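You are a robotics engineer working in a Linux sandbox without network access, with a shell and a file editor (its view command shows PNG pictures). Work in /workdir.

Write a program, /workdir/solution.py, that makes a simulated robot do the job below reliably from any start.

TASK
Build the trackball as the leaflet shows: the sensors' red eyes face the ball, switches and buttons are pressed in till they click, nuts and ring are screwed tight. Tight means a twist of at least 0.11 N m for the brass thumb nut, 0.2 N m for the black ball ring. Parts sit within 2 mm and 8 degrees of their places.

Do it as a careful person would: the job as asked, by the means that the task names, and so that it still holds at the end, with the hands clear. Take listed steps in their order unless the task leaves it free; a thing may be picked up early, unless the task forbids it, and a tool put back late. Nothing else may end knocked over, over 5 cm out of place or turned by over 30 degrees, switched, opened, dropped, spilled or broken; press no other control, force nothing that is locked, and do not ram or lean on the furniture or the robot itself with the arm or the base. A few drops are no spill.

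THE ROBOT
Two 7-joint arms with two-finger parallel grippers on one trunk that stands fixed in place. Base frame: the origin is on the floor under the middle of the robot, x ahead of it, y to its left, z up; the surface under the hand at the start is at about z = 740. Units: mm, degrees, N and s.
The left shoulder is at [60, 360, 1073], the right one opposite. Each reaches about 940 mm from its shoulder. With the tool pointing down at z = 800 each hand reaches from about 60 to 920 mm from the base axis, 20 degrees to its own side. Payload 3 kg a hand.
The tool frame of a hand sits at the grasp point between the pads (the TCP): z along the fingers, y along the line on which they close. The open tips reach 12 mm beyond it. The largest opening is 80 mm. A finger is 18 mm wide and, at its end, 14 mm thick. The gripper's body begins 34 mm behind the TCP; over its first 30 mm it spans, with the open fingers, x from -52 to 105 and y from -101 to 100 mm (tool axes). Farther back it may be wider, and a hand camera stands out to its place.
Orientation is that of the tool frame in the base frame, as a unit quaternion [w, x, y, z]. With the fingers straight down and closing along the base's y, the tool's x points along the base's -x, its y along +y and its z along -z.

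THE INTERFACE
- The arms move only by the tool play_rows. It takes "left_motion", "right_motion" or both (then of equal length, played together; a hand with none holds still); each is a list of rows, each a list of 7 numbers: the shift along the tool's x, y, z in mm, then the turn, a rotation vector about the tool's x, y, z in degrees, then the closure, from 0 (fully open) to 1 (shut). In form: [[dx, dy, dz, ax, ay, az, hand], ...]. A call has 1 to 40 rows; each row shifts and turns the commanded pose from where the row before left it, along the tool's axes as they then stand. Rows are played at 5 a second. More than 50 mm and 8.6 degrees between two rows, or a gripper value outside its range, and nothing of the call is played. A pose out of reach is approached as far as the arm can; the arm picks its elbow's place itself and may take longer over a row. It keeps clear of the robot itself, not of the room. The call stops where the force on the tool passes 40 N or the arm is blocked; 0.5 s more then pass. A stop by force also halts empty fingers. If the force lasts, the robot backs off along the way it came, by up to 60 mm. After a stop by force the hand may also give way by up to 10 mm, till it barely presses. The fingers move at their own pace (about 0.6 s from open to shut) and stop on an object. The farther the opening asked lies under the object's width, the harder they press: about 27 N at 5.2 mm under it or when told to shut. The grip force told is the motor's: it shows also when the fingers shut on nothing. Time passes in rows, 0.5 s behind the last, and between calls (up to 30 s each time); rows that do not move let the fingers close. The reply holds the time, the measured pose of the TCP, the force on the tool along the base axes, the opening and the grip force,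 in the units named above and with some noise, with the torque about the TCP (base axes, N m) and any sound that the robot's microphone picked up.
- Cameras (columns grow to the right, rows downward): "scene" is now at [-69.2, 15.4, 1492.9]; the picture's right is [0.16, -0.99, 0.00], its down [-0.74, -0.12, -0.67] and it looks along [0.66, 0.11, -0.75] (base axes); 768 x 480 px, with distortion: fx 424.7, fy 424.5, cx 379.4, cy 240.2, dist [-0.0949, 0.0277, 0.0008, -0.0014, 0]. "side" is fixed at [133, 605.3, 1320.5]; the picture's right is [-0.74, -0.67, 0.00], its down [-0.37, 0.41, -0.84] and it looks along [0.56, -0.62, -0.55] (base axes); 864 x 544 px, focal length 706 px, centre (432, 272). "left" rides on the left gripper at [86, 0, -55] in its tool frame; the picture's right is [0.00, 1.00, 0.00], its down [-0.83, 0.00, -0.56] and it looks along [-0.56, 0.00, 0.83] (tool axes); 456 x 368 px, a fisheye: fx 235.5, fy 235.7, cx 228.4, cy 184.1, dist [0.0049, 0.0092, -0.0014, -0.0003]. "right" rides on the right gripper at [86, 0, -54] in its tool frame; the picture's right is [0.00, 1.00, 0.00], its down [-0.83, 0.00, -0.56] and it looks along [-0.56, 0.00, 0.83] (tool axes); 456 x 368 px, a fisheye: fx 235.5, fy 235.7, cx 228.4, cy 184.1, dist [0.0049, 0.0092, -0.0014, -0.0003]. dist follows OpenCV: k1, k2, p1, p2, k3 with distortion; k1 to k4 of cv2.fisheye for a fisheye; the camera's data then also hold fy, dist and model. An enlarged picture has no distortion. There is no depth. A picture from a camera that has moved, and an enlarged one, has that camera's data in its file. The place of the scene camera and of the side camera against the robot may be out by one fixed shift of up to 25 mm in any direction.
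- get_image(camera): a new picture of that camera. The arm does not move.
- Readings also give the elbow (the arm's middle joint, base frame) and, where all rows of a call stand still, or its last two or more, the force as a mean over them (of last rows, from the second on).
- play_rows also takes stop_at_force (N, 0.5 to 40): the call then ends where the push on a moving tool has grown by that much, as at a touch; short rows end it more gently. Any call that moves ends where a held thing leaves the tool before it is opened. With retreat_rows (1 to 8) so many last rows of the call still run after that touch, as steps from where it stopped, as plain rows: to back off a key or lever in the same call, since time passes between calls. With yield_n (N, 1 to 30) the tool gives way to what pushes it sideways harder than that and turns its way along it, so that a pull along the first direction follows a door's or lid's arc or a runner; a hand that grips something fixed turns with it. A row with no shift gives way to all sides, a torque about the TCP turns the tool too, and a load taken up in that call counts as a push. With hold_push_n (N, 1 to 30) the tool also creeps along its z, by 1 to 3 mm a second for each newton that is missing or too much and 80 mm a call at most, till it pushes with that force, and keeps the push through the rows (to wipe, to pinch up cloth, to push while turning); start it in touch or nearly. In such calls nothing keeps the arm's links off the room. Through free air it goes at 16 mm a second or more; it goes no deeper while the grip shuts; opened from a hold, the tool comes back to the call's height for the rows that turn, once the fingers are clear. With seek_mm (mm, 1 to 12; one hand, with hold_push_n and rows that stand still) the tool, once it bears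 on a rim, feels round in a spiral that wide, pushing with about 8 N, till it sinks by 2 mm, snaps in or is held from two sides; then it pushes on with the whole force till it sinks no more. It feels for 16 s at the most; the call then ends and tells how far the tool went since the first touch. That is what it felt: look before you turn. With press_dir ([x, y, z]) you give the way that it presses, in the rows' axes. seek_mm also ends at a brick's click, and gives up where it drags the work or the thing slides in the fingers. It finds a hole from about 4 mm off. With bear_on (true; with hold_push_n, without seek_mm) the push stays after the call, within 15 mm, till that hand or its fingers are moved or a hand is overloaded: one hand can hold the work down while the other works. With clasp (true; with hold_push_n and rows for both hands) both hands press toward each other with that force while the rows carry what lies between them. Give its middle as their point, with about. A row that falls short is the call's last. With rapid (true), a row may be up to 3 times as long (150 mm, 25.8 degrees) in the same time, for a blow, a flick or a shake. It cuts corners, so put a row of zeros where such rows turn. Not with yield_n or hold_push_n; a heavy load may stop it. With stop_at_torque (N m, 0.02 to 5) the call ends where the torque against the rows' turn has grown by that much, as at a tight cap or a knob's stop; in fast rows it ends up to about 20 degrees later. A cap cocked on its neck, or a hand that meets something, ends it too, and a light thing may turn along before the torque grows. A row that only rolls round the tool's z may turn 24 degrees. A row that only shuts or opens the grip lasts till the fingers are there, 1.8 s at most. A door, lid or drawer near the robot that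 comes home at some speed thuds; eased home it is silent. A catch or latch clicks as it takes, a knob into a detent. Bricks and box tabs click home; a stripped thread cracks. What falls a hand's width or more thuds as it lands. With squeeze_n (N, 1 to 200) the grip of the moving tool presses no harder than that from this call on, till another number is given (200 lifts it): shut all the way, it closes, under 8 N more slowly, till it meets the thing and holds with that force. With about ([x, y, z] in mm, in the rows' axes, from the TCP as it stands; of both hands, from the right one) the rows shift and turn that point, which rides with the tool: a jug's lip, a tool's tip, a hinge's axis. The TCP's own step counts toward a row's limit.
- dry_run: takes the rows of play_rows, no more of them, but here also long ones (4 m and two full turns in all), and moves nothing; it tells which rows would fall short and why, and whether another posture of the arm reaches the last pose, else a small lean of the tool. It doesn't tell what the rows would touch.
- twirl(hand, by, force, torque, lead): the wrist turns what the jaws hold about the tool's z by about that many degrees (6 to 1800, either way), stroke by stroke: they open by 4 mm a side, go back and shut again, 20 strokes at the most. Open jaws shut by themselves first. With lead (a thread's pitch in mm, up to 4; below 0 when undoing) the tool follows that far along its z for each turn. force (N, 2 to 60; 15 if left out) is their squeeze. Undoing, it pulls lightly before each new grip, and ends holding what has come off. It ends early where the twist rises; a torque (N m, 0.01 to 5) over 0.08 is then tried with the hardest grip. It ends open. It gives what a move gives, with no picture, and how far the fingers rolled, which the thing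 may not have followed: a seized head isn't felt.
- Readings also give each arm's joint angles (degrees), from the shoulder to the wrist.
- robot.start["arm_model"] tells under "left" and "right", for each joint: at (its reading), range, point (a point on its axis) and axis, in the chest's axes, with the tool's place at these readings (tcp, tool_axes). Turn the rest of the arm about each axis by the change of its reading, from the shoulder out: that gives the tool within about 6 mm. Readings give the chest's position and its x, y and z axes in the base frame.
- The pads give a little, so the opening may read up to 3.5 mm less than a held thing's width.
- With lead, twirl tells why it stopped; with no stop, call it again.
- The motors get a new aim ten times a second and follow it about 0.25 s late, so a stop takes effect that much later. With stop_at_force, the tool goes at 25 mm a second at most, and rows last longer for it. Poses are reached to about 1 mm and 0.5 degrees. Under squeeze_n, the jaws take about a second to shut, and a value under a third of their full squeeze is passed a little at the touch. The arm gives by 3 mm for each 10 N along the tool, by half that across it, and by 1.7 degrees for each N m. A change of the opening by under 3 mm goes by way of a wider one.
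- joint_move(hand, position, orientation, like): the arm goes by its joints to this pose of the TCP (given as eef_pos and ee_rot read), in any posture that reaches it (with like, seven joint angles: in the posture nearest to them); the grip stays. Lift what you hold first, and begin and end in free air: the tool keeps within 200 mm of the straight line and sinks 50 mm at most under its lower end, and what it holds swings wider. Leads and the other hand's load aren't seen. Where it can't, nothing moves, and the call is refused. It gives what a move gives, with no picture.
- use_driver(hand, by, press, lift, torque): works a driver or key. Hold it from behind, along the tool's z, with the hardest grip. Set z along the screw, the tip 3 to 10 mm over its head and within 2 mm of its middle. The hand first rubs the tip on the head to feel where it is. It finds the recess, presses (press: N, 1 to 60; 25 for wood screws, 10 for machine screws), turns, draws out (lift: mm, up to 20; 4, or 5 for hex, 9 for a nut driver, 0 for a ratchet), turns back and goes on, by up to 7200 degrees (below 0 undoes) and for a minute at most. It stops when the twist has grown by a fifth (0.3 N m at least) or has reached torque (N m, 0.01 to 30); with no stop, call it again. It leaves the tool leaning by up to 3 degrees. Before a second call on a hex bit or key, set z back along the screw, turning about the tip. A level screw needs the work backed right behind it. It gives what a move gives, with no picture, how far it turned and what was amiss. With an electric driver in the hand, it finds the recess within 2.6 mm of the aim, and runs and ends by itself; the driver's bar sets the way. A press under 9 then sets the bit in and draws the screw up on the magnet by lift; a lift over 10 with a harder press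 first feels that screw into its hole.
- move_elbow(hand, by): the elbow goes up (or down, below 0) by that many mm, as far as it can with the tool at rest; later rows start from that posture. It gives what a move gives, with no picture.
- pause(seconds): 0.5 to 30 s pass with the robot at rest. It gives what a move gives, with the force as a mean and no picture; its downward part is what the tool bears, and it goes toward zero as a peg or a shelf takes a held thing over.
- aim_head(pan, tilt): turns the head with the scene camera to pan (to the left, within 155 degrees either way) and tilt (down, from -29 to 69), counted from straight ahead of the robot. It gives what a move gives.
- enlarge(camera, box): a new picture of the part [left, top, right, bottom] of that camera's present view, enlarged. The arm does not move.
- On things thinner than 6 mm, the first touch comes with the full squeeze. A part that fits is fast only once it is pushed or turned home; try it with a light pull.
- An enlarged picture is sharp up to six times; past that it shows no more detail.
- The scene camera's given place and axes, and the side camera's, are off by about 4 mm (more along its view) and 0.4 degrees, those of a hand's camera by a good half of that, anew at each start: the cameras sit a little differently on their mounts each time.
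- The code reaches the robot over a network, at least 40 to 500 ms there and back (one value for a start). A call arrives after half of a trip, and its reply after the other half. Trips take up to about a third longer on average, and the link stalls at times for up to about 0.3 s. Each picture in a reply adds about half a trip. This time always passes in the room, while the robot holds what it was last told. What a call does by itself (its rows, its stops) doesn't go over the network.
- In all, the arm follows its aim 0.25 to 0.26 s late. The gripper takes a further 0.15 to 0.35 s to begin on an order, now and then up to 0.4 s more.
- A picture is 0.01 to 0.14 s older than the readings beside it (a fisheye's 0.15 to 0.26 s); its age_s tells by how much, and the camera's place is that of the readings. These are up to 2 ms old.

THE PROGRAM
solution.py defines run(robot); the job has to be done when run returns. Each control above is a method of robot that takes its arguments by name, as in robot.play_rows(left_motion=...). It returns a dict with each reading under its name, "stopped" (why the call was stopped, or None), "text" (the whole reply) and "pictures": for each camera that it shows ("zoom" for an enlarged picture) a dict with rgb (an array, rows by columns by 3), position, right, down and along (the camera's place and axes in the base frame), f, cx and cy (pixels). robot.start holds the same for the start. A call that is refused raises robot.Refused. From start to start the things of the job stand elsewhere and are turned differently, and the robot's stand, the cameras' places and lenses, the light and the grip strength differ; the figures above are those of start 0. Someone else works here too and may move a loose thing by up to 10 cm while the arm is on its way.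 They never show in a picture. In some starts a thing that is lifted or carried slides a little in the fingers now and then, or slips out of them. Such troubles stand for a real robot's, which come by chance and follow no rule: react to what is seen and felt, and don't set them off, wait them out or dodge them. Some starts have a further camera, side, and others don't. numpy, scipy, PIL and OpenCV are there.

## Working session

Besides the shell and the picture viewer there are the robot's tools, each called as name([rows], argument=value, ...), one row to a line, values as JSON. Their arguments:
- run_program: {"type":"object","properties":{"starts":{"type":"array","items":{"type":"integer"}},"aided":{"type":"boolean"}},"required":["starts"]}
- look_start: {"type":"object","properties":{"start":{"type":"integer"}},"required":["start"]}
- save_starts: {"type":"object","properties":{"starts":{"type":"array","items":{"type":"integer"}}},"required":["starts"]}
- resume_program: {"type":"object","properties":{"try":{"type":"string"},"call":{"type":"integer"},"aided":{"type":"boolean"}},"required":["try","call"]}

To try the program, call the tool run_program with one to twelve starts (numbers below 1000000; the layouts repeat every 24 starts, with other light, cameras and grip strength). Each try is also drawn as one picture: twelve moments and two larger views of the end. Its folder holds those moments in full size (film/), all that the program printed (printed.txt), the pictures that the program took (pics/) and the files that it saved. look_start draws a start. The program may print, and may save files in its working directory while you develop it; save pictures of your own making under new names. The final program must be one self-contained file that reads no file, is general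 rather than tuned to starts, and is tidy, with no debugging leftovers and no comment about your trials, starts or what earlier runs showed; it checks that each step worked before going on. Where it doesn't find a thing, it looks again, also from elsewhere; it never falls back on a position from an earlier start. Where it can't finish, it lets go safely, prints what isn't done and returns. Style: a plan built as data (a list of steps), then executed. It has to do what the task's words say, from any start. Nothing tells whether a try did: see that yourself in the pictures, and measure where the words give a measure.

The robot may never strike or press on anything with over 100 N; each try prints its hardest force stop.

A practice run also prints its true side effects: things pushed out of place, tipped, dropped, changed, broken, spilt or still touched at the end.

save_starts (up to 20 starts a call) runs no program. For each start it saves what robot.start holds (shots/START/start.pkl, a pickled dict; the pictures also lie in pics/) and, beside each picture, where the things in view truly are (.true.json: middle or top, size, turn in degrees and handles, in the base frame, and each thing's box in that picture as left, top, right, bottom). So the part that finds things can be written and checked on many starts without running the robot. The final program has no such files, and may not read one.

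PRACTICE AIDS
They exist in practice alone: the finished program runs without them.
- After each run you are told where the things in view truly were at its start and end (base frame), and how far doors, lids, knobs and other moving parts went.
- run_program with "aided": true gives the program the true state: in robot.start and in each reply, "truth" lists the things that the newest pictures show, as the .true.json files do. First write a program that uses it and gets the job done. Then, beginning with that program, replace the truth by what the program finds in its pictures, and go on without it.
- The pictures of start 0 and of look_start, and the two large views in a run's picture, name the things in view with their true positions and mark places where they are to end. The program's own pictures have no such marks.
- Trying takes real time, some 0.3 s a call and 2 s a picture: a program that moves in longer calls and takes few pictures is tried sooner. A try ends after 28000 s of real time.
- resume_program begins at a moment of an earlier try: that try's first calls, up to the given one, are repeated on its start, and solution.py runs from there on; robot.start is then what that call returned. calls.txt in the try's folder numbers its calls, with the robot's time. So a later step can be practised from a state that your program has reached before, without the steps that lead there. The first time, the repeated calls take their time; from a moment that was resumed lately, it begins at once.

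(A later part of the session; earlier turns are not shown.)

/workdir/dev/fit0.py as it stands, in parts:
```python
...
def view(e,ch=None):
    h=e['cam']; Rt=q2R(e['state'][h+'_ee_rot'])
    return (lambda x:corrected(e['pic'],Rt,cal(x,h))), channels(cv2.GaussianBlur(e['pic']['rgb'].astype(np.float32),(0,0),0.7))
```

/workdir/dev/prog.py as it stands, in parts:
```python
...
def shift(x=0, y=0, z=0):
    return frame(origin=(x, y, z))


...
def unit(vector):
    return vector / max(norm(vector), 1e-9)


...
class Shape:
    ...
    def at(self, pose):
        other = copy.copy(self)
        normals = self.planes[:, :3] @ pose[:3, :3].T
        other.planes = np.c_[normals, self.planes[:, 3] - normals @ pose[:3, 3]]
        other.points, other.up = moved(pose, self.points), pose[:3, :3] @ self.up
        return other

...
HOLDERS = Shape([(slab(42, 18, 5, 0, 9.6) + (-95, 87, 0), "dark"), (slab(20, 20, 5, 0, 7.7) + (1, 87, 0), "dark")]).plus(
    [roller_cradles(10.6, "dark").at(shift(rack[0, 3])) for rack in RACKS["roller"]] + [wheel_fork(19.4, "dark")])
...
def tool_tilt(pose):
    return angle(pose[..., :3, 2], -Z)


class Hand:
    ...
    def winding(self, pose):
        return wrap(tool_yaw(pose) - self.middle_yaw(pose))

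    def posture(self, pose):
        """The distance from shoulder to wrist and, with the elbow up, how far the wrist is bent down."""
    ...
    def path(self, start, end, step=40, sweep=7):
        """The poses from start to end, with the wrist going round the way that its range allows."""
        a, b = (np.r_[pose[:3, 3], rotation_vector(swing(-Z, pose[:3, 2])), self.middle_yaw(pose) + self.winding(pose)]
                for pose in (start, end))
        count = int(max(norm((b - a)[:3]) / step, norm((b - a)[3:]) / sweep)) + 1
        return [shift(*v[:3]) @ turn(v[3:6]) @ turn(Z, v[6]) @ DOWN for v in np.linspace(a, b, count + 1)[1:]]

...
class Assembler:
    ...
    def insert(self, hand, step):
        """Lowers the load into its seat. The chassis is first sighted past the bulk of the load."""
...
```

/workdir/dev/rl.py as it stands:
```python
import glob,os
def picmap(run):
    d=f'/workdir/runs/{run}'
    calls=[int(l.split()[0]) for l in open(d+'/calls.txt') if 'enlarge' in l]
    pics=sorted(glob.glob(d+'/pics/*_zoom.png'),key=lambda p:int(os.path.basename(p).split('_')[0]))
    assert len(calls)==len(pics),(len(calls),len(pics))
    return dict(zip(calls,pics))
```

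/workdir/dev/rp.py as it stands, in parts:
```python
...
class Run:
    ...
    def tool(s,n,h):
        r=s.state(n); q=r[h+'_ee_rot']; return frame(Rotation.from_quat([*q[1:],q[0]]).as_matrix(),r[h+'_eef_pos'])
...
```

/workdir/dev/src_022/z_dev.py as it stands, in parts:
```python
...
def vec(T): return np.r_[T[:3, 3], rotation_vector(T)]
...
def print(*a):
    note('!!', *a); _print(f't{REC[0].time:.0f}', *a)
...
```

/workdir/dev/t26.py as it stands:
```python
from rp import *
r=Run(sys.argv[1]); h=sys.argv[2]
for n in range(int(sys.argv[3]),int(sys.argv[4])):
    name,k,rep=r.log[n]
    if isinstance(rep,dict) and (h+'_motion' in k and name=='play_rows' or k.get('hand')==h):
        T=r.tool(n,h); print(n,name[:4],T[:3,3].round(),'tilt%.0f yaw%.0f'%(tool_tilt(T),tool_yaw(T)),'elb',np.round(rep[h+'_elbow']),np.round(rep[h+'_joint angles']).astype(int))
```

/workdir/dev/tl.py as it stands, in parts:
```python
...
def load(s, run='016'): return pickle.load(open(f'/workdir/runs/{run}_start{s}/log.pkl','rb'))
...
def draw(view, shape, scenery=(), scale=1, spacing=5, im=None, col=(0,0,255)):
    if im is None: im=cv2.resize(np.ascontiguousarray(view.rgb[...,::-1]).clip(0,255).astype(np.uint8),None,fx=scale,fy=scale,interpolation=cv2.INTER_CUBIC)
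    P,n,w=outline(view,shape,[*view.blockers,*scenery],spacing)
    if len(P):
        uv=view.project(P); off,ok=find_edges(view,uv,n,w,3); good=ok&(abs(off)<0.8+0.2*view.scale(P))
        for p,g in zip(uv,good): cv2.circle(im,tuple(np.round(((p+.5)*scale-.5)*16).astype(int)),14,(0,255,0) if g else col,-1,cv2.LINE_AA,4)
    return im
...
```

```bash
cd /workdir/dev; cat > t42.py <<'E'
from rp import *
import glob
class H(Hand):
    def __init__(s,side): s.side=side; s.sign=1 if side=='left' else -1; s.shoulder=np.array([60,360*s.sign,1073]); s.bias=0
for p in sorted(glob.glob('/workdir/runs/02[23]_start*')):
    r=Run(p.split('/')[-1]); last={}
    for n,(name,k,rep) in enumerate(r.log):
        if not isinstance(rep,dict) or name not in('play_rows','move_elbow'): continue
        h=k.get('hand') or ('left' if 'left_motion' in k else 'right'); hd=H(h); T=r.tool(n,h)
        across = unit(np.cross(Z, (T @ shift(z=-207))[:3, 3] - hd.shoulder)); sw=(rep[h+'_elbow']-hd.shoulder)@across*hd.sign
        if h in last and name=='play_rows' and abs(sw-last[h][0])>70 and abs(sw)>abs(last[h][0]):
            print(p[-11:],n,h[0],'sw %4.0f->%4.0f'%(last[h][0],sw),'from',last[h][1][:3,3].round(),'w%4.0f'%hd.winding(last[h][1]),'to',T[:3,3].round(),'tilt%2.0f w%4.0f bend%3.0f'%(tool_tilt(T),hd.winding(T),hd.posture(T)[1]),'ey%5.0f'%rep[h+'_elbow'][1],np.round(rep[h+'_joint angles']).astype(int))
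        last[h]=(sw,T)
E
python3 t42.py | sed -E 's/ +/ /g' > /tmp/o.txt; wc -l /tmp/o.txt; grep ' r sw' /tmp/o.txt | head -60; python3 - <<'E'
import pickle
L,_=pickle.load(open('/workdir/runs/023_start50/log.pkl','rb'))
print([j['range'] for j in L[0][2]['arm_model']['right']['joints']] if isinstance(L[0][2]['arm_model']['right'],dict) and 'joints' in L[0][2]['arm_model']['right'] else L[0][2]['arm_model']['right'])
E
```

```text
547 /tmp/o.txt
022_start24 379 r sw -51-> 79 from [ 593. -211. 803.] w-148 to [686. -36. 848.] tilt 0 w 109 bend 48 ey -306 [ 3 48 30 88 -28 52 -139]
022_start24 391 r sw -43-> 93 from [698. -18. 809.] w-151 to [696. -18. 807.] tilt 0 w 151 bend 48 ey -304 [ 1 58 36 80 -38 54 -177]
022_start24 396 r sw -42-> 96 from [699. -16. 804.] w-151 to [699. -17. 800.] tilt 0 w 150 bend 48 ey -306 [ 1 59 37 79 -39 55 -176]
022_start24 401 r sw -39-> 99 from [698. -18. 803.] w-150 to [698. -17. 802.] tilt 0 w 150 bend 47 ey -308 [ 1 59 37 80 -40 55 -176]
022_start24 406 r sw -37-> 100 from [699. -18. 804.] w-150 to [698. -18. 802.] tilt 0 w 151 bend 47 ey -311 [ 0 59 38 80 -40 54 -176]
022_start24 411 r sw -38-> 96 from [699. -18. 804.] w-151 to [699. -18. 803.] tilt 0 w 150 bend 48 ey -305 [ 1 59 38 79 -40 56 -176]
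022_start24 416 r sw -37-> 96 from [699. -18. 804.] w-150 to [699. -18. 802.] tilt 0 w 150 bend 47 ey -306 [ 0 59 38 80 -40 54 -176]
022_start24 421 r sw -35-> 95 from [699. -19. 804.] w-150 to [698. -18. 800.] tilt 0 w 150 bend 47 ey -306 [ 0 59 38 80 -40 54 -176]
022_start24 463 r sw -36-> 49 from [ 460. -380. 959.] w 48 to [ 761. -167. 835.] tilt 0 w 10 bend 51 ey -330 [ 0 50 20 80 -19 53 -45]
022_start24 497 r sw 31-> 118 from [ 765. -104. 799.] w -59 to [659. 21. 842.] tilt 1 w 119 bend 50 ey -310 [ -1 56 45 84 -44 60 -142]
022_start24 510 r sw -13-> 114 from [658. 20. 821.] w-150 to [658. 20. 820.] tilt 1 w 130 bend 47 ey -304 [ 0 57 43 85 -44 56 -152]
022_start24 517 r sw -7-> 105 from [658. 20. 818.] w-122 to [658. 20. 817.] tilt 1 w 125 bend 47 ey -297 [ 2 56 40 84 -40 55 -150]
022_start25 389 r sw -60-> 79 from [697. -16. 812.] w-150 to [697. -17. 810.] tilt 0 w 151 bend 48 ey -291 [ 5 56 31 80 -32 53 -179]
022_start25 394 r sw -51-> 88 from [698. -18. 803.] w-151 to [698. -18. 802.] tilt 0 w 151 bend 47 ey -299 [ 3 58 34 80 -36 54 -178]
022_start25 399 r sw -44-> 92 from [697. -18. 803.] w-150 to [696. -17. 799.] tilt 0 w 150 bend 47 ey -302 [ 2 59 36 80 -38 54 -177]
022_start25 404 r sw -43-> 98 from [698. -18. 805.] w-151 to [697. -18. 802.] tilt 0 w 150 bend 47 ey -308 [ 1 58 37 80 -39 54 -176]
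022_start25 409 r sw -41-> 93 from [698. -18. 805.] w-150 to [697. -18. 803.] tilt 0 w 150 bend 47 ey -304 [ 1 59 37 80 -40 54 -176]
022_start25 414 r sw -35-> 96 from [698. -18. 802.] w-151 to [697. -17. 800.] tilt 0 w 151 bend 48 ey -306 [ 1 59 37 79 -40 55 -176]
022_start25 419 r sw -39-> 99 from [697. -18. 803.] w-151 to [696. -17. 800.] tilt 0 w 151 bend 47 ey -307 [ 0 59 38 80 -40 54 -176]
022_start25 460 r sw -36-> 57 from [ 460. -380. 958.] w 48 to [ 680. -189. 835.] tilt 0 w 10 bend 39 ey -349 [ -5 37 22 106 -20 41 -42]
022_start25 473 r sw -11-> 101 from [ 680. -189. 796.] w-134 to [660. 20. 840.] tilt 1 w 103 bend 50 ey -296 [ 1 54 41 84 -38 57 -128]
022_start25 487 r sw -18-> 107 from [658. 21. 820.] w-150 to [659. 20. 819.] tilt 2 w 125 bend 46 ey -299 [ 2 56 40 85 -42 54 -148]
022_start25 494 r sw -21-> 107 from [657. 21. 819.] w-142 to [658. 21. 819.] tilt 0 w 131 bend 46 ey -299 [ 2 55 39 85 -40 54 -155]
022_start26 269 r sw -49->-158 from [490. -9. 836.] w-104 to [484. -8. 788.] tilt35 w -95 bend-14 ey -83 [ 98 48 -49 136 4 -2 71]
022_start26 308 r sw -43-> 128 from [565. 20. 810.] w-150 to [565. 19. 811.] tilt 1 w 150 bend 35 ey -316 [ -2 46 42 106 -43 44 -169]
022_start26 313 r sw -40-> 132 from [565. 20. 804.] w-151 to [565. 20. 801.] tilt 0 w 150 bend 35 ey -315 [ -2 48 42 105 -45 45 -168]
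022_start26 318 r sw -33-> 133 from [565. 19. 804.] w-150 to [565. 20. 802.] tilt 0 w 150 bend 35 ey -319 [ -3 48 43 105 -46 45 -168]
022_start26 323 r sw -33-> 136 from [565. 19. 804.] w-150 to [564. 19. 804.] tilt 1 w 151 bend 36 ey -321 [ -3 48 43 105 -46 46 -168]
022_start26 328 r sw -30-> 136 from [565. 19. 803.] w-151 to [565. 18. 802.] tilt 0 w 151 bend 35 ey -320 [ -3 48 43 105 -46 46 -168]
022_start26 333 r sw -33-> 136 from [565. 20. 804.] w-151 to [565. 20. 802.] tilt 0 w 151 bend 35 ey -318 [ -4 49 44 105 -46 45 -168]
022_start26 338 r sw -34-> 134 from [565. 20. 804.] w-151 to [564. 19. 802.] tilt 0 w 151 bend 35 ey -318 [ -3 49 44 105 -46 46 -168]
022_start26 376 r sw -24-> 75 from [698. 59. 808.] w-150 to [699. 58. 806.] tilt 1 w 150 bend 53 ey -255 [ 11 65 36 66 -39 60 -179]
022_start26 381 r sw -23-> 71 from [698. 60. 805.] w-150 to [699. 60. 802.] tilt 0 w 151 bend 55 ey -248 [ 12 66 36 63 -38 61 -180]
022_start26 386 r sw -24-> 69 from [698. 60. 805.] w-151 to [699. 59. 803.] tilt 0 w 151 bend 55 ey -247 [ 12 66 35 64 -37 61 -180]
022_start26 391 r sw -27-> 71 from [698. 60. 804.] w-150 to [698. 59. 802.] tilt 0 w 150 bend 55 ey -249 [ 12 66 35 64 -37 60 -180]
022_start26 396 r sw -26-> 72 from [699. 59. 803.] w-150 to [700. 59. 803.] tilt 0 w 150 bend 55 ey -248 [ 12 66 35 64 -37 61 -180]
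022_start26 401 r sw -28-> 69 from [699. 60. 803.] w-150 to [699. 59. 803.] tilt 0 w 150 bend 55 ey -245 [ 12 66 35 64 -37 61 -180]
022_start26 406 r sw -27-> 70 from [699. 60. 804.] w-151 to [700. 59. 802.] tilt 0 w 151 bend 55 ey -248 [ 12 66 35 64 -37 61 -181]
022_start26 455 r sw 18-> 97 from [ 781. -161. 802.] w -41 to [700. -17. 850.] tilt 1 w 137 bend 51 ey -314 [ -1 55 40 80 -38 58 -163]
022_start26 467 r sw -34-> 100 from [698. -20. 809.] w-150 to [698. -20. 807.] tilt 0 w 151 bend 47 ey -312 [ -1 59 39 80 -41 55 -175]
022_start26 472 r sw -36-> 98 from [698. -20. 804.] w-151 to [697. -20. 803.] tilt 0 w 151 bend 47 ey -308 [ 0 59 38 80 -41 55 -176]
022_start26 477 r sw -35-> 98 from [699. -20. 804.] w-151 to [699. -20. 802.] tilt 0 w 150 bend 47 ey -308 [ 0 59 38 80 -40 55 -175]
022_start26 482 r sw -36-> 99 from [699. -20. 803.] w-151 to [698. -20. 801.] tilt 0 w 151 bend 48 ey -309 [ 0 60 38 79 -40 55 -176]
022_start26 487 r sw -37-> 96 from [699. -20. 805.] w-151 to [699. -20. 803.] tilt 1 w 150 bend 47 ey -308 [ 0 59 38 80 -40 54 -175]
022_start26 492 r sw -40-> 100 from [699. -20. 804.] w-151 to [698. -20. 801.] tilt 0 w 150 bend 48 ey -310 [ 0 59 38 80 -40 55 -176]
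022_start26 497 r sw -38-> 100 from [699. -20. 804.] w-151 to [700. -21. 803.] tilt 0 w 151 bend 47 ey -311 [ 0 59 38 80 -40 55 -176]
022_start26 540 r sw -38-> 61 from [ 460. -380. 960.] w 48 to [ 718. -112. 837.] tilt 0 w 14 bend 47 ey -320 [ 2 46 23 89 -22 49 -47]
022_start26 554 r sw 13-> 111 from [ 716. -108. 796.] w -89 to [661. 17. 838.] tilt 0 w 117 bend 49 ey -306 [ 0 55 42 85 -41 57 -141]
022_start26 567 r sw -19-> 107 from [659. 18. 818.] w-150 to [659. 18. 817.] tilt 1 w 126 bend 45 ey -300 [ 1 56 40 86 -42 54 -149]
022_start26 574 r sw -15-> 100 from [662. 17. 819.] w-129 to [661. 17. 819.] tilt 0 w 126 bend 47 ey -294 [ 3 55 38 85 -39 54 -150]
022_start27 321 r sw 12->-123 from [566. -80. 810.] w 136 to [566. -79. 810.] tilt 0 w-150 bend 30 ey -146 [ 70 38 -40 118 41 38 78]
022_start27 326 r sw 45->-102 from [566. -80. 805.] w 150 to [566. -79. 804.] tilt 0 w-150 bend 30 ey -161 [ 65 37 -35 118 36 36 81]
022_start27 331 r sw 64-> -85 from [566. -79. 805.] w 150 to [566. -80. 804.] tilt 0 w-150 bend 30 ey -176 [ 60 35 -30 119 30 34 84]
022_start27 338 r sw -73-> 91 from [566. -80. 804.] w-150 to [566. -79. 804.] tilt 0 w 150 bend 29 ey -329 [ -3 35 31 119 -33 34 -173]
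022_start27 343 r sw -64-> 101 from [566. -80. 802.] w-150 to [566. -80. 802.] tilt 0 w 150 bend 29 ey -340 [ -6 37 34 119 -35 35 -172]
022_start27 348 r sw -60-> 109 from [566. -79. 804.] w-151 to [566. -80. 802.] tilt 0 w 151 bend 30 ey -345 [ -8 38 36 118 -38 36 -170]
022_start27 353 r sw -53-> 114 from [566. -80. 803.] w-150 to [566. -80. 803.] tilt 0 w 150 bend 29 ey -352 [ -10 38 38 118 -40 36 -169]
022_start27 379 r sw -1-> 91 from [ 798. -118. 804.] w -66 to [698. -41. 850.] tilt 1 w 139 bend 50 ey -316 [ -1 52 36 84 -35 56 -166]
022_start27 390 r sw -46-> 95 from [699. -42. 810.] w-150 to [699. -42. 808.] tilt 1 w 150 bend 47 ey -316 [ -1 57 37 83 -39 54 -175]
022_start27 395 r sw -43-> 100 from [699. -42. 804.] w-150 to [700. -42. 802.] tilt 0 w 151 bend 46 ey -321 [ -2 58 37 83 -40 53 -175]
{'at': [14.79, -11.03, 6.64, 142.59, 1.7, 48.39, 20.17], 'range': [[-164.0, 164.0], [-99.0, 99.0], [-164.0, 164.0], [6.0, 174.0], [-164.0, 164.0], [-33.0, 179.0], [-209.0, 119.0]], 'point': [[60.0, -360.0, 0.0], [60.0, -360.0, 0.0], [1.5, -375.4, 310.2], [76.9, -345.7, 325.8], [396.9, -225.4, 132.5], [396.9, -225.4, 132.5], [479.5, -195.0, 25.5]], 'axis': [[0.0, 0.0, 1.0], [-0.2553, 0.9669, 0.0], [-0.1851, -0.0489, 0.9815], [-0.3634, 0.9314, -0.0221], [0.7017, 0.258, -0.6641], [-0.3451, 0.9386, 0.0], [0.0, 0.0, -1.0]], 'slides': [False, False, False, False, False, False, False], 'tcp': [479.5, -195.0, -74.5], 'tool_axes': [[-1.0, -0.0004, 0.0], [-0.0004, 1.0, 0.0], [0.0, 0.0, -1.0]]}
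```

```bash
cd /workdir/dev; cat > t43.py <<'E'
from rp import *
import glob
class H(Hand):
    def __init__(s,side): s.side=side; s.sign=1 if side=='left' else -1; s.shoulder=np.array([60,360*s.sign,1073]); s.bias=0
for p in sorted(glob.glob(f'/workdir/runs/{sys.argv[1]}_start*')):
    r=Run(p.split('/')[-1]); last={}
    for n,(name,k,rep) in enumerate(r.log):
        if not isinstance(rep,dict) or name not in('play_rows','move_elbow'): continue
        h=k.get('hand') or ('left' if 'left_motion' in k else 'right'); hd=H(h); T=r.tool(n,h); ey=rep[h+'_elbow'][1]
        b=hd.posture(T)[1]
        if h in last and name=='play_rows' and (h=='right' and ey<-425 and ey<last[h][0]-15 or b<8 and hd.posture(last[h][1])[1]>8):
            print(p[-11:].replace('_start','_'),n,h[0],'from',last[h][1][:3,3].round().astype(int),'w%.0f'%hd.winding(last[h][1]),'to',T[:3,3].round().astype(int),'tilt%.0f w%.0f bend%.0f'%(tool_tilt(T),hd.winding(T),b),'ey %.0f>%.0f'%(last[h][0],ey),np.round(rep[h+'_joint angles']).astype(int)[[0,2,4,5,6]])
        last[h]=(ey,T)
E
python3 t43.py '02[23]' | sed -E 's/ +/ /g' > /tmp/o.txt; wc -l /tmp/o.txt; head -50 /tmp/o.txt
```

```text
41 /tmp/o.txt
022_26 269 r from [490 -9 836] w-104 to [484 -8 788] tilt35 w-95 bend-14 ey -196>-83 [ 98 -49 4 -2 71]
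022_28 527 r from [507 71 795] w-104 to [507 72 782] tilt22 w-104 bend6 ey -146>-137 [ 65 -21 -22 10 86]
022_30 316 r from [455 -79 798] w-140 to [ 459 -402 959] tilt0 w51 bend42 ey -217>-434 [ 34 -42 -19 44 -82]
022_31 516 r from [656 116 850] w91 to [481 194 829] tilt24 w52 bend7 ey -216>-189 [ 34 16 -39 11 -69]
022_31 541 r from [ 460 -281 960] w34 to [448 167 788] tilt49 w65 bend4 ey -398>-110 [ 65 -3 -70 50 -45]
022_31 595 l from [409 168 779] w-1 to [409 167 760] tilt0 w-1 bend7 ey 250>239 [ 42 -8 23 8 -63]
022_32 126 r from [531 -98 840] w-104 to [ 495 -126 786] tilt30 w-102 bend-9 ey -222>-118 [ 88 -49 1 0 76]
022_32 147 r from [ 408 -153 785] w-0 to [ 407 -154 768] tilt1 w-0 bend7 ey -276>-269 [ 29 1 0 6 -45]
022_32 492 r from [ 458 -179 837] w-99 to [ 457 -186 789] tilt36 w19 bend-15 ey -308>-494 [ -50 60 26 3 -112]
022_32 529 r from [ 449 -209 791] w3 to [ 459 -184 775] tilt32 w51 bend14 ey -284>-509 [ -49 54 -15 25 -105]
022_32 683 l from [510 177 836] w97 to [507 177 794] tilt22 w98 bend-13 ey 320>215 [ 57 -39 -44 -12 100]
022_33 245 l from [435 310 793] w140 to [435 311 776] tilt1 w140 bend7 ey 355>356 [ -2 7 -9 7 101]
022_33 886 l from [556 118 838] w-9 to [550 119 789] tilt23 w70 bend-9 ey 304>196 [ 53 -27 -15 -8 47]
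022_34 98 r from [ 456 -180 767] w-84 to [ 457 -181 753] tilt2 w-84 bend7 ey -247>-244 [37 -9 19 8 26]
022_34 214 l from [430 170 774] w42 to [431 171 760] tilt1 w42 bend6 ey 293>292 [ 19 5 -15 6 9]
022_34 225 l from [431 169 777] w132 to [431 169 759] tilt0 w132 bend8 ey 283>273 [26 1 -4 8 90]
023_48 658 l from [397 170 779] w107 to [397 170 760] tilt0 w107 bend5 ey 273>264 [33 -2 8 5 56]
023_50 331 r from [ 461 -381 960] w48 to [ 461 -382 958] tilt0 w48 bend41 ey -392>-513 [ 59 -64 -38 50 -65]
023_50 349 r from [493 -8 835] w6 to [486 -7 789] tilt35 w-95 bend-13 ey -250>-87 [ 97 -50 -5 -2 78]
023_51 254 l from [457 -56 834] w101 to [448 -54 786] tilt30 w92 bend-8 ey 202>108 [ 91 -42 -28 1 89]
023_52 234 r from [430 -29 771] w-11 to [431 -29 753] tilt6 w-11 bend7 ey -275>-264 [ 18 17 -30 10 -14]
023_53 476 r from [ 569 -520 834] w-97 to [ 571 -519 834] tilt0 w12 bend28 ey -389>-429 [-23 6 -4 28 -54]
023_53 484 r from [ 663 -520 836] w-100 to [ 663 -521 833] tilt0 w10 bend37 ey -381>-436 [-20 5 -5 37 -52]
023_53 646 r from [656 -59 878] w-42 to [ 610 -505 833] tilt0 w10 bend32 ey -292>-448 [-30 15 -12 32 -46]
023_53 652 r from [ 646 -506 834] w-101 to [ 646 -506 833] tilt0 w9 bend35 ey -401>-455 [-29 15 -13 36 -45]
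023_53 660 r from [ 569 -519 833] w-98 to [ 569 -518 833] tilt0 w12 bend28 ey -401>-445 [-32 14 -11 29 -50]
023_53 685 r from [648 -61 879] w-42 to [ 708 -524 831] tilt0 w9 bend42 ey -327>-500 [-40 29 -27 46 -38]
023_53 691 r from [ 670 -526 834] w-100 to [ 673 -528 833] tilt0 w10 bend39 ey -449>-501 [-42 29 -27 42 -38]
023_53 699 r from [ 635 -522 834] w-99 to [ 635 -522 833] tilt0 w11 bend34 ey -444>-496 [-45 29 -26 38 -38]
023_53 718 r from [654 -95 878] w11 to [ 695 -510 832] tilt0 w8 bend40 ey -376>-517 [-46 36 -34 46 -33]
023_53 724 r from [ 613 -502 833] w-101 to [ 610 -502 833] tilt0 w10 bend31 ey -452>-507 [-52 37 -33 37 -33]
023_53 757 r from [656 -60 878] w-42 to [ 665 -523 835] tilt0 w10 bend37 ey -267>-426 [-16 1 -1 37 -54]
023_54 154 l from [456 18 836] w106 to [457 30 786] tilt30 w-20 bend-2 ey 248>407 [-23 50 -17 9 -72]
023_54 426 r from [454 -77 800] w-141 to [ 460 -402 960] tilt0 w51 bend42 ey -193>-491 [ 52 -60 -33 48 -71]
023_57 189 l from [434 311 791] w-40 to [433 312 777] tilt0 w-40 bend7 ey 340>339 [ 7 0 -2 7 -83]
023_57 220 l from [557 117 835] w101 to [528 151 785] tilt31 w-28 bend3 ey 261>453 [-35 49 4 13 -95]
023_57 256 l from [456 169 837] w-9 to [455 169 787] tilt48 w-50 bend1 ey 323>238 [ 33 6 -68 55 -22]
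023_57 886 l from [558 117 837] w-9 to [551 118 790] tilt23 w73 bend-8 ey 298>191 [ 55 -28 -14 -6 50]
023_58 185 r from [ 677 -111 834] w-126 to [ 461 -402 957] tilt0 w51 bend41 ey -177>-432 [ 34 -42 -19 43 -82]
023_58 665 r from [ 456 -128 839] w-95 to [ 459 -132 794] tilt39 w49 bend-9 ey -268>-336 [ -4 26 70 30 -170]
023_59 249 r from [ 868 -464 829] w-128 to [ 868 -464 832] tilt16 w42 bend38 ey -384>-444 [-20 20 -25 41 -75]
```

```bash
cd /workdir/dev; grep -n 'leant' /workdir/runs/021_start7/trace.txt | cut -c1-260; N=$(grep -m1 'leant' /workdir/runs/021_start7/trace.txt | sed -E 's/\[([0-9]+) .*/\1/'); python3 t26.py 021_start7 right $((N-6)) $((N+4)); python3 - <<'E'
from rp import *
import glob
for p in sorted(glob.glob('/workdir/runs/02[123]_start*')):
    s=int(p.split('start')[-1])%24
    if s in (0,1,2,4,7,9):
        r=Run(p.split('/')[-1]); print(p[-11:],min(e[2]['right_elbow'][1] for e in r.log if isinstance(e[2],dict) and 'right_elbow' in e[2]),end='; ')
E
```

```text
130:[256 t496]      r {} [440.1, -396.8, 954.6] F [-0.3, -0.3, -0.1] Tz -0.01 w 22.8 the right forearm leant on something, up to 15 N | stopped in row 17 (right hand): the arm was blocked; the commanded pose is now the measured one
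133:[257 t498]      r {} [442.8, -395.5, 957.1] F [-0.1, -0.8, 0.4] Tz -0.02 w 69.5 the right forearm leant on something, up to 15 N | stopped in row 3 (right hand): the arm was blocked; the commanded pose is now the measured one
138:[268 t516]      r {} [440.3, -398.1, 961.2] F [0.2, 0.0, -0.8] Tz 0.02 w 69.5 the right forearm leant on something, up to 20 N | stopped in row 10 (right hand): the arm was blocked; the commanded pose is now the measured one
141:[269 t519]      l {} [659.6, 330.7, 1040.5] F [-0.1, 0.4, -0.5] Tz 0.01 w 70.0 the right forearm leant on something, up to 8 N
142:[270 t522]      r {} [659.8, -330.3, 1039.7] F [-1.8, 0.0, 0.3] Tz 0.0 w 69.5 the right forearm leant on something, up to 6 N
145:[279 t534]      r {} [443.2, -395.8, 960.7] F [-0.5, 0.1, 0.0] Tz -0.02 w 69.5 the right forearm leant on something, up to 36 N | stopped in row 10 (right hand): the arm was blocked; the commanded pose is now the measured one
148:[280 t536]      l {} [638.9, 230.5, 1099.6] F [-0.2, -0.1, 0.0] Tz 0.01 w 70.0 the right forearm leant on something, up to 12 N
151:[290 t551]      r {} [446.3, -394.4, 962.9] F [0.0, 0.3, -0.1] Tz -0.01 w 69.5 the right forearm leant on something, up to 21 N | stopped in row 11 (right hand): the arm was blocked; the commanded pose is now the measured one
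251 play [678.  88. 789.] tilt0 yaw-60 elb [ 295. -145. 1149.] [ 46  62 -16  65  18  55  88]
252 play [677.  86. 786.] tilt1 yaw-60 elb [ 295. -146. 1152.] [ 46  62 -16  66  18  54  88]
253 play [677.  86. 786.] tilt1 yaw-60 elb [ 297. -145. 1153.] [ 46  62 -16  66  18  54  88]
254 play [678.  88. 836.] tilt1 yaw-60 elb [ 290. -154. 1180.] [ 47  57 -16  68  17  57  88]
256 play [ 440. -397.  955.] tilt1 yaw0 elb [  34. -423. 1393.] [ 25 -21 -33 157 -16  42   6]
257 play [ 443. -396.  957.] tilt1 yaw0 elb [  36. -423. 1389.] [ 26 -21 -33 156 -16  42   6]
258 play [ 540. -170. 1059.] tilt12 yaw0 elb [ 144. -328. 1386.] [ 39   2 -19 116   5  73  18]
/021_start0 -372.1; /021_start1 -370.3; /021_start2 -386.4; /021_start4 -405.4; /021_start7 -423.3; /021_start9 -387.2; 022_start24 -373.6; 022_start25 -376.8; 022_start26 -389.5; 022_start28 -405.7; 022_start31 -400.1; 022_start33 -375.0; 023_start48 -376.6; 023_start49 -378.3; 023_start50 -513.1; 023_start52 -370.4; 023_start55 -360.1; 023_start57 -384.9; 
```

View /workdir/runs/023_start50/film.png

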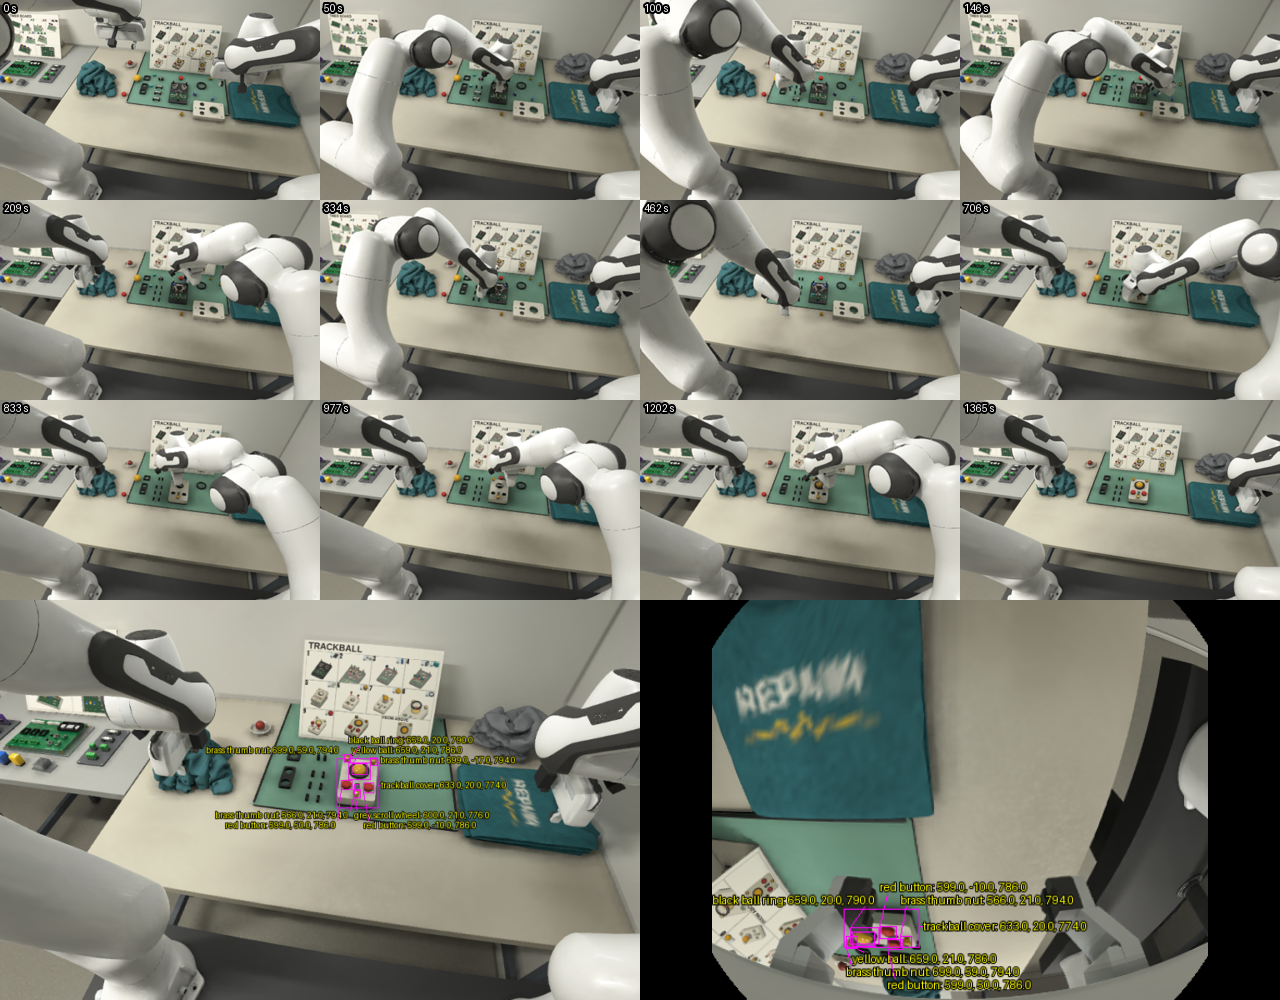

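```bash
cd /workdir/dev; grep -E -B5 '!! switch . *: the hand met' /workdir/runs/023_start49/trace.txt | cut -c1-200 | head -14; grep -E -B4 '!! switch . *: the hand met' /workdir/runs/023_start48/trace.txt | cut -c1-200;  grep -A12 't516\] !!' /workdir/runs/023_start48/trace.txt | cut -c1-170| tail -8; echo; grep -B6 -m1 'no longer where' /workdir/runs/023_start55/trace.txt | cut -c1-170
```

```text
[302 t531] == fit switch 1
[307 t554]     elbow {'hand': 'left', 'by': 150} [305.1, 343.2, 1288.0] left hand out of reach, approached as far as the arm can: row 1
[308 t554]   recognise switch 2 q0.94 [672.22 191.61 754.95] tilt 178
[309 t554]   grasp left c406 [671.88 191.62 764.58] tilt6 wind27 w20 op36 direct False
[313 t565]      l {'stop_at_force': 6} [672.0, 191.3, 769.6] F [0.3, 0.0, -0.4] Tz 0.0 w 36.3 stopped in row 10 (left hand): the force 
[313 t565] !! switch 1: the hand met something 5 mm above the switch
--
[326 t576] seen switch [672.0, 191.0, 755.0] tilt 180
[326 t576] == fit switch 1
[332 t598]   recognise switch 2 q0.95 [672.09 191.49 754.72] tilt 178
[333 t598]   grasp left c408 [672.   191.3  763.65] tilt2 wind27 w20 op36 direct False
[337 t609]      l {'stop_at_force': 6} [672.9, 191.6, 768.5] F [0.0, -0.9, -0.1] Tz 0.0 w 36.4 stopped in row 9 (left hand): the force 
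[337 t609] !! switch 1: the hand met something 5 mm above the switch
--
[252 t426]   recognise switch 2 q0.93 [627.51  83.13 755.45] tilt 1
[253 t426]   grasp left c150 [627.49  82.81 765.72] tilt6 wind-8 w10 op20 direct False
[254 t432]   swivel left 107 tilt 6 bend 39
[257 t435]      l {'stop_at_force': 6} [627.5, 83.0, 772.4] F [0.0, 0.2, 0.3] Tz 0.02 w 20.3 stopped in row 7 (left hand): the force 
[257 t435] !! switch 2: the hand met something 7 mm above the switch
--
[274 t466]   recognise switch 2 q0.94 [627.31  83.32 755.8 ] tilt 1
[275 t466]   grasp left c46 [627.15  83.33 766.8 ] tilt1 wind-8 w10 op16 direct True
[276 t471]   swivel left 128 tilt 1 bend 34
[279 t475]      l {'stop_at_force': 6} [627.4, 83.2, 771.5] F [0.1, 0.4, -0.1] Tz -0.01 w 16.9 stopped in row 10 (left hand): the force 
[279 t475] !! switch 2: the hand met something 5 mm above the switch
--
[292 t487] == fit switch 2
[297 t507]   recognise switch 2 q0.92 [627.24  83.21 755.05] tilt 1
[298 t507]   grasp left c46 [627.16  83.15 766.05] tilt1 wind-8 w10 op16 direct True
[302 t516]      l {'stop_at_force': 6} [627.1, 83.7, 771.4] F [-0.7, 0.0, 0.1] Tz 0.01 w 16.3 stopped in row 10 (left hand): the force 
[302 t516] !! switch 2: the hand met something 5 mm above the switch
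[320 t549]   recognise switch 2 q0.93 [627.34  83.09 755.39] tilt 1
[321 t549]   grasp left c46 [627.24  83.13 766.39] tilt1 wind-8 w10 op16 direct True
[325 t558]      l {'stop_at_force': 6} [626.7, 84.0, 767.2] F [1.3, 2.6, 2.2] Tz -0.01 w 15.7 
[326 t559]      l {'stop_at_force': 4} [627.0, 84.2, 766.0] F [-0.8, 3.6, 3.4] Tz -0.08 w 15.9 
[329 t562]   load True q0.96 [-0.31 -0.01  8.92] w 9.2 tilt 1.5
[331 t564]   load True q0.94 [-0.36  0.02  8.96] w 9.2 tilt 0.2
[332 t564]   chassis q0.82 431 [633.12  19.92 759.1    0.05  -0.04  -0.01]
[332 t564]   goal [599.08  -9.44 776.39] tilt 1.9 off [ 1.52 -2.56 42.51]

[516 t1048] stock True [627.37 120.24 759.4    0.    -0.    -0.29] [('ball', 501, 428, 0.87), ('ring', 760, -66, 0.89), ('button', 502, 220, 1.01), ('button', 506, 299, 0
[516 t1048] seen nut [717.0, 72.0, 756.0] tilt 0
[516 t1048] seen nut [656.0, -121.0, 756.0] tilt 0
[516 t1048] == fit thumb nut 2
[522 t1072]   recognise nut 2 q0.94 [717.42  72.35 755.84] tilt 0
[523 t1072]   grasp left c8 [717.42  72.32 767.34] tilt0 wind50 w18 op34 direct True
[525 t1080] !! thumb nut 2: the nut is no longer where it was
```

```bash
cd /workdir/dev; cat > t44.py <<'E'
from rp import *
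ims=[]
for run,ns,board,ch in (('023_start49',(304,308,311),(732,138),(633,20)),('023_start55',(520,522,525),(732,238),(627,120))):
    r=Run(run)
    for n in ns:
        while r.log[n][0]!='enlarge': n-=1
        v=r.view(n); ims.append(cv2.resize(draw(v,HOLDERS.at(shift(*board,747))),(456,456)))
cv2.imwrite('/tmp/m.png',np.vstack([np.hstack(ims[:3]),np.hstack(ims[3:])]))
E
python3 t44.py; python3 - <<'E'
import sys; sys.path.insert(0,'/workdir/dev')
from rp import *
r=Run('023_start49')
for n,f,p,q in r.fits:
    if f=='adjust_board' and n<340: print(n,vec(p)[[0,1,2,5]],round(q,2),end='; ')
r=Run('023_start55')
for n,f,p,q in r.fits:
    if f=='pick' and n>500: print(n,vec(p)[:3],round(q,2),end='; ')
E
```

```text
17 [730.37 139.5  747.     0.1 ] 0.58; 41 [730.47 138.35 747.     0.1 ] 0.7; 76 [730.57 138.75 747.     0.1 ] 0.68; 100 [730.59 137.95 747.     0.08] 0.71; 123 [730.59 137.95 747.     0.08] 0.0; 127 [730.59 137.95 747.     0.08] 0.0; 176 [730.59 137.95 747.     0.08] 0.0; 201 [731.37 139.33 747.     0.08] 0.81; 232 [731.3  138.89 747.     0.08] 0.77; 258 [730.39 138.7  747.     0.08] 0.91; 278 [730.6  138.34 747.     0.07] 0.87; 308 [730.87 138.02 747.     0.08] 0.76; 332 [730.7  138.01 747.     0.08] 0.72; 525 [717.42  72.35 755.84] 0.0; 546 [717.4   72.54 755.89] 0.0; 568 [717.26  72.58 756.24] 0.0; 589 [717.23  72.42 756.08] 0.0; 610 [717.12  72.56 756.18] 0.0; 
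```

View /tmp/m.png

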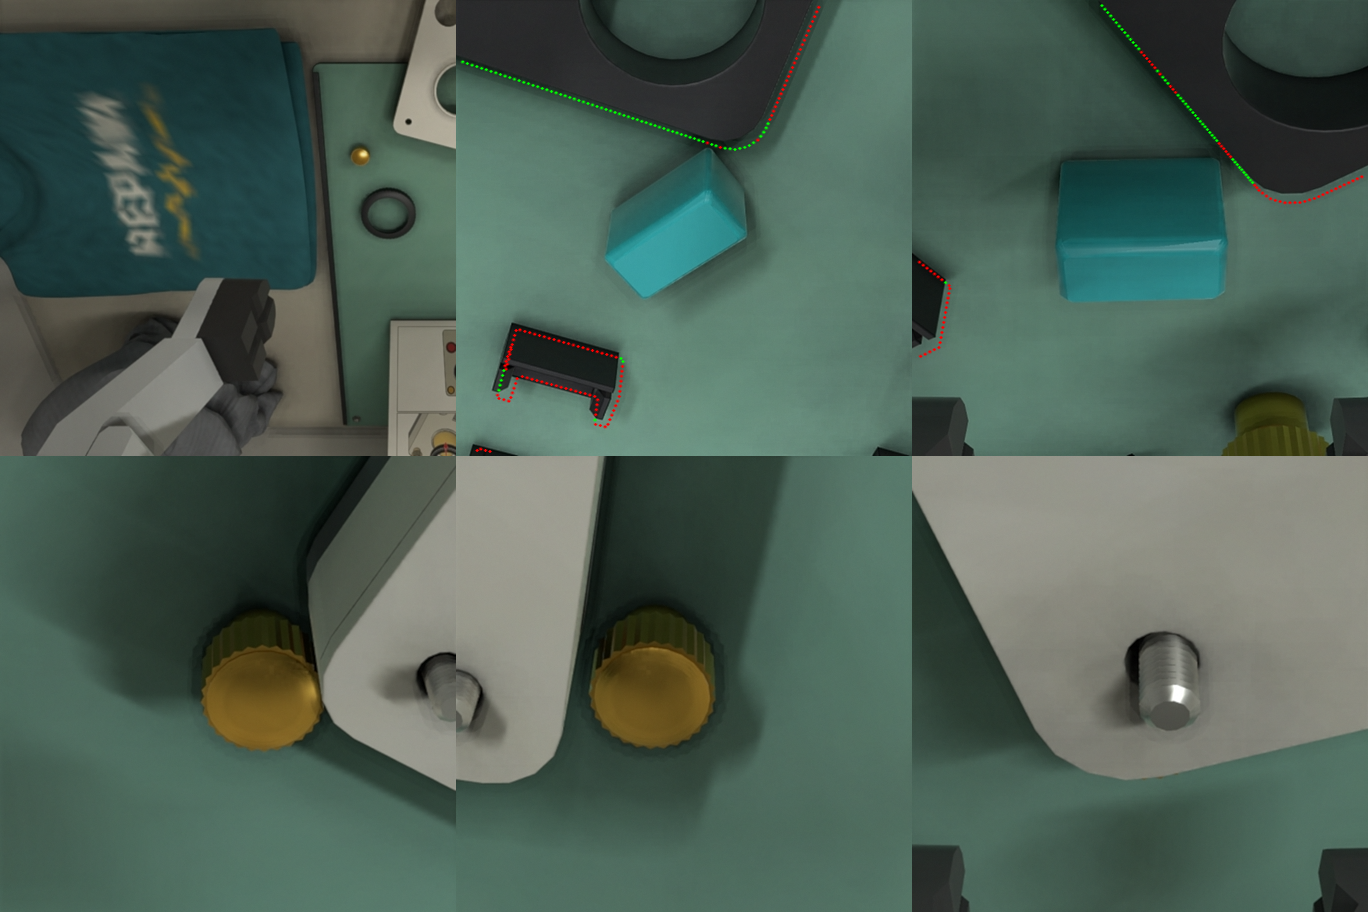

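```bash
cd /workdir/dev; f(){ sed -E 's/\[([0-9]+) t[0-9]+\] +/\1 /; s/ +/ /g; s/stopped in row [0-9]+ \(.*/STOP/' | cut -c1-${1:-150}; }; awk '/DROP sensor/{p=1} p' /workdir/runs/023_start52/trace.txt | grep -E 'recogn|grasp|load|put down|seen|dry' | head -22 | f; echo; awk '/== fit thumb nut 1/{p=1} p' /workdir/runs/023_start51/trace.txt | grep -v "rolled\|hold_push\|squeeze" | head -44 | f 170
```

```text
182 seen sensor [605.0, -65.0, 756.0] tilt 90
187 recognise sensor 2 q0.92 [605.17 -65.15 756.38] tilt 91
191 recognise cover 2 q0.99 [ 529.56 -141.53 772.45] tilt 0
195 recognise nut 2 q0.97 [643.82 -87.19 756.58] tilt 0
196 grasp right c304 [605.85 -63.3 759.75] tilt1 wind-4 w8 op24 direct False
203 load True q0.85 [ 2.4 -0.19 3.5 ] w 7.4 tilt 88.8
208 put down [431.56 -29.97 749.5 ]
212 recognise sensor 2 q0.89 [432.01 -29.23 749.2 ] tilt 90
213 grasp right c305 [432.53 -27.31 752.52] tilt0 wind-12 w8 op24 direct False
220 load True q0.94 [ 1.64 -0.08 3.69] w 7.8 tilt 89.2
225 put down [432.1 -30.81 748.87]
229 recognise sensor 2 q0.88 [430.53 -30.39 749.35] tilt 90
230 grasp right c304 [430.95 -28.77 753. ] tilt6 wind-11 w8 op24 direct False
237 load True q0.95 [ 2.04 -0.03 4.1 ] w 7.6 tilt 89.2
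242 put down [431.02 -30.47 748.88]
246 recognise sensor 2 q0.95 [430.71 -31.19 749.1 ] tilt 91
247 grasp right c305 [429.33 -29.8 752.73] tilt1 wind-131 w8 op24 direct False
254 load True q0.92 [-2.51 -0.07 3.61] w 7.4 tilt 91.6
259 put down [432.33 -29.33 749.1 ]
263 recognise sensor 2 q0.94 [432.23 -28.73 749. ] tilt 91
264 grasp right c305 [430.85 -27.34 752.69] tilt1 wind48 w8 op24 direct False
271 load True q0.92 [ 1.92 -0.22 3.71] w 7.6 tilt 89.2

412 == fit thumb nut 1
416 recognise nut 2 q0.97 [799. -52.79 755.89] tilt 0
417 grasp right c110 [798.71 -52.85 762.37] tilt6 wind-61 w18 op34 direct False
421 r {'stop_at_force': 6} [799.0, -52.5, 762.3] F [1.0, -1.1, 1.0] Tz -0.01 w 34.2 
424 load True q0.85 [ 0.6 -0.11 5.82] w 16.6 tilt 0.3
427 r {'stop_at_force': 4} [457.2, -53.5, 755.0] F [0.0, -0.3, -0.5] Tz 0.01 w 16.6 STOP
429 put down [457.09 -53.58 749.15]
433 recognise nut 2 q0.97 [457.31 -54.75 748.63] tilt 0
434 grasp right c1 [457.31 -54.77 760.13] tilt0 wind22 w18 op34 direct True
438 r {'stop_at_force': 6} [457.2, -54.0, 759.0] F [-0.7, -0.3, 0.9] Tz -0.03 w 33.7 
439 r {'stop_at_force': 4} [455.6, -54.5, 760.6] F [-0.5, -0.1, -0.6] Tz 0.01 w 33.7 
440 r {'stop_at_force': 4} [457.7, -54.6, 760.9] F [0.4, 0.5, -0.1] Tz -0.01 w 33.7 
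443 load True q0.95 [-0.08 -0.06 11.51] w 16.3 tilt 0.5
445 elbow {'hand': 'right', 'by': 150} [264.3, -305.4, 1324.8] right hand out of reach, approached as far as the arm can: row 1
446 load True q0.95 [ 0.05 -0.06 11.45] w 16.3 tilt 0.2
447 chassis q0.89 183 [630.03 -81.81 759.12 0.01 -0.07 -0.51]
447 goal [563.11 -81.21 804.98] tilt 0.8 off [ 0.49 -0.29 45.42]
449 r {'stop_at_force': 6} [562.1, -80.9, 817.2] F [0.3, -0.7, -0.9] Tz 0.02 w 16.3 
450 load True q0.95 [ 0.17 -0.05 11.37] w 16.3 tilt 0.2
451 chassis q0.79 181 [629.63 -82.27 759.2 0. -0.04 -0.49]
451 goal [562.62 -81.73 805.02] tilt 0.8 off [-0.52 0.83 12.18]
452 r {'stop_at_force': 5} [562.8, -81.2, 810.1] F [0.1, -0.5, -0.4] Tz 0.05 w 16.3 STOP
457 r {'stop_at_force': 8} [563.6, -82.0, 804.4] F [-0.4, -0.2, -0.8] Tz -0.02 w 25.9 
462 r {'stop_at_force': 8} [562.8, -81.5, 804.3] F [0.2, 0.3, -0.5] Tz -0.01 w 25.8 
467 r {'stop_at_force': 8} [563.2, -81.6, 803.7] F [-0.3, 0.3, -0.2] Tz -0.05 w 25.9 
472 r {'stop_at_force': 8} [562.6, -80.8, 804.2] F [0.8, 0.3, 0.5] Tz 0.03 w 25.9 
477 r {'stop_at_force': 8} [562.1, -81.1, 803.6] F [-0.1, 0.4, 0.9] Tz 0.03 w 26.1 
482 r {'stop_at_force': 8} [561.9, -81.3, 802.2] F [0.4, -3.2, -1.3] Tz 0.0 w 25.7 
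483 !! thumb nut 1: the fingers shut to 0.0 mm on the nut
483 == recover thumb nut 1
495 stock False
495 !! thumb nut 1: the board and the chassis are not both to be seen
495 == recover thumb nut 1
506 stock False
506 !! thumb nut 1: the board and the chassis are not both to be seen
506 == recover thumb nut 1
516 stock True [615.51 -60.72 759.41 0. -0. -12.22] [('ball', 495, 136, 0.79), ('ring', 765, -292, 0.66), ('button', 537, 216, 0.88), ('button', 638, 257, 0.88), ('nut', 
516 MISS nut [550.0, -47.0, 794.0] tilt 0
516 seen nut [608.0, -328.0, 756.0] tilt 0
516 seen nut [799.0, -119.0, 756.0] tilt 0
516 == fit thumb nut 1
521 recognise nut 2 q0.14 [576.28 -79.52 800.75] tilt 114
525 recognise nut 2 q0.63 [555.2 -6.22 762.42] tilt 112
527 recognise nut 3 q0.75 [556.08 -4.86 758.93] tilt 7
```

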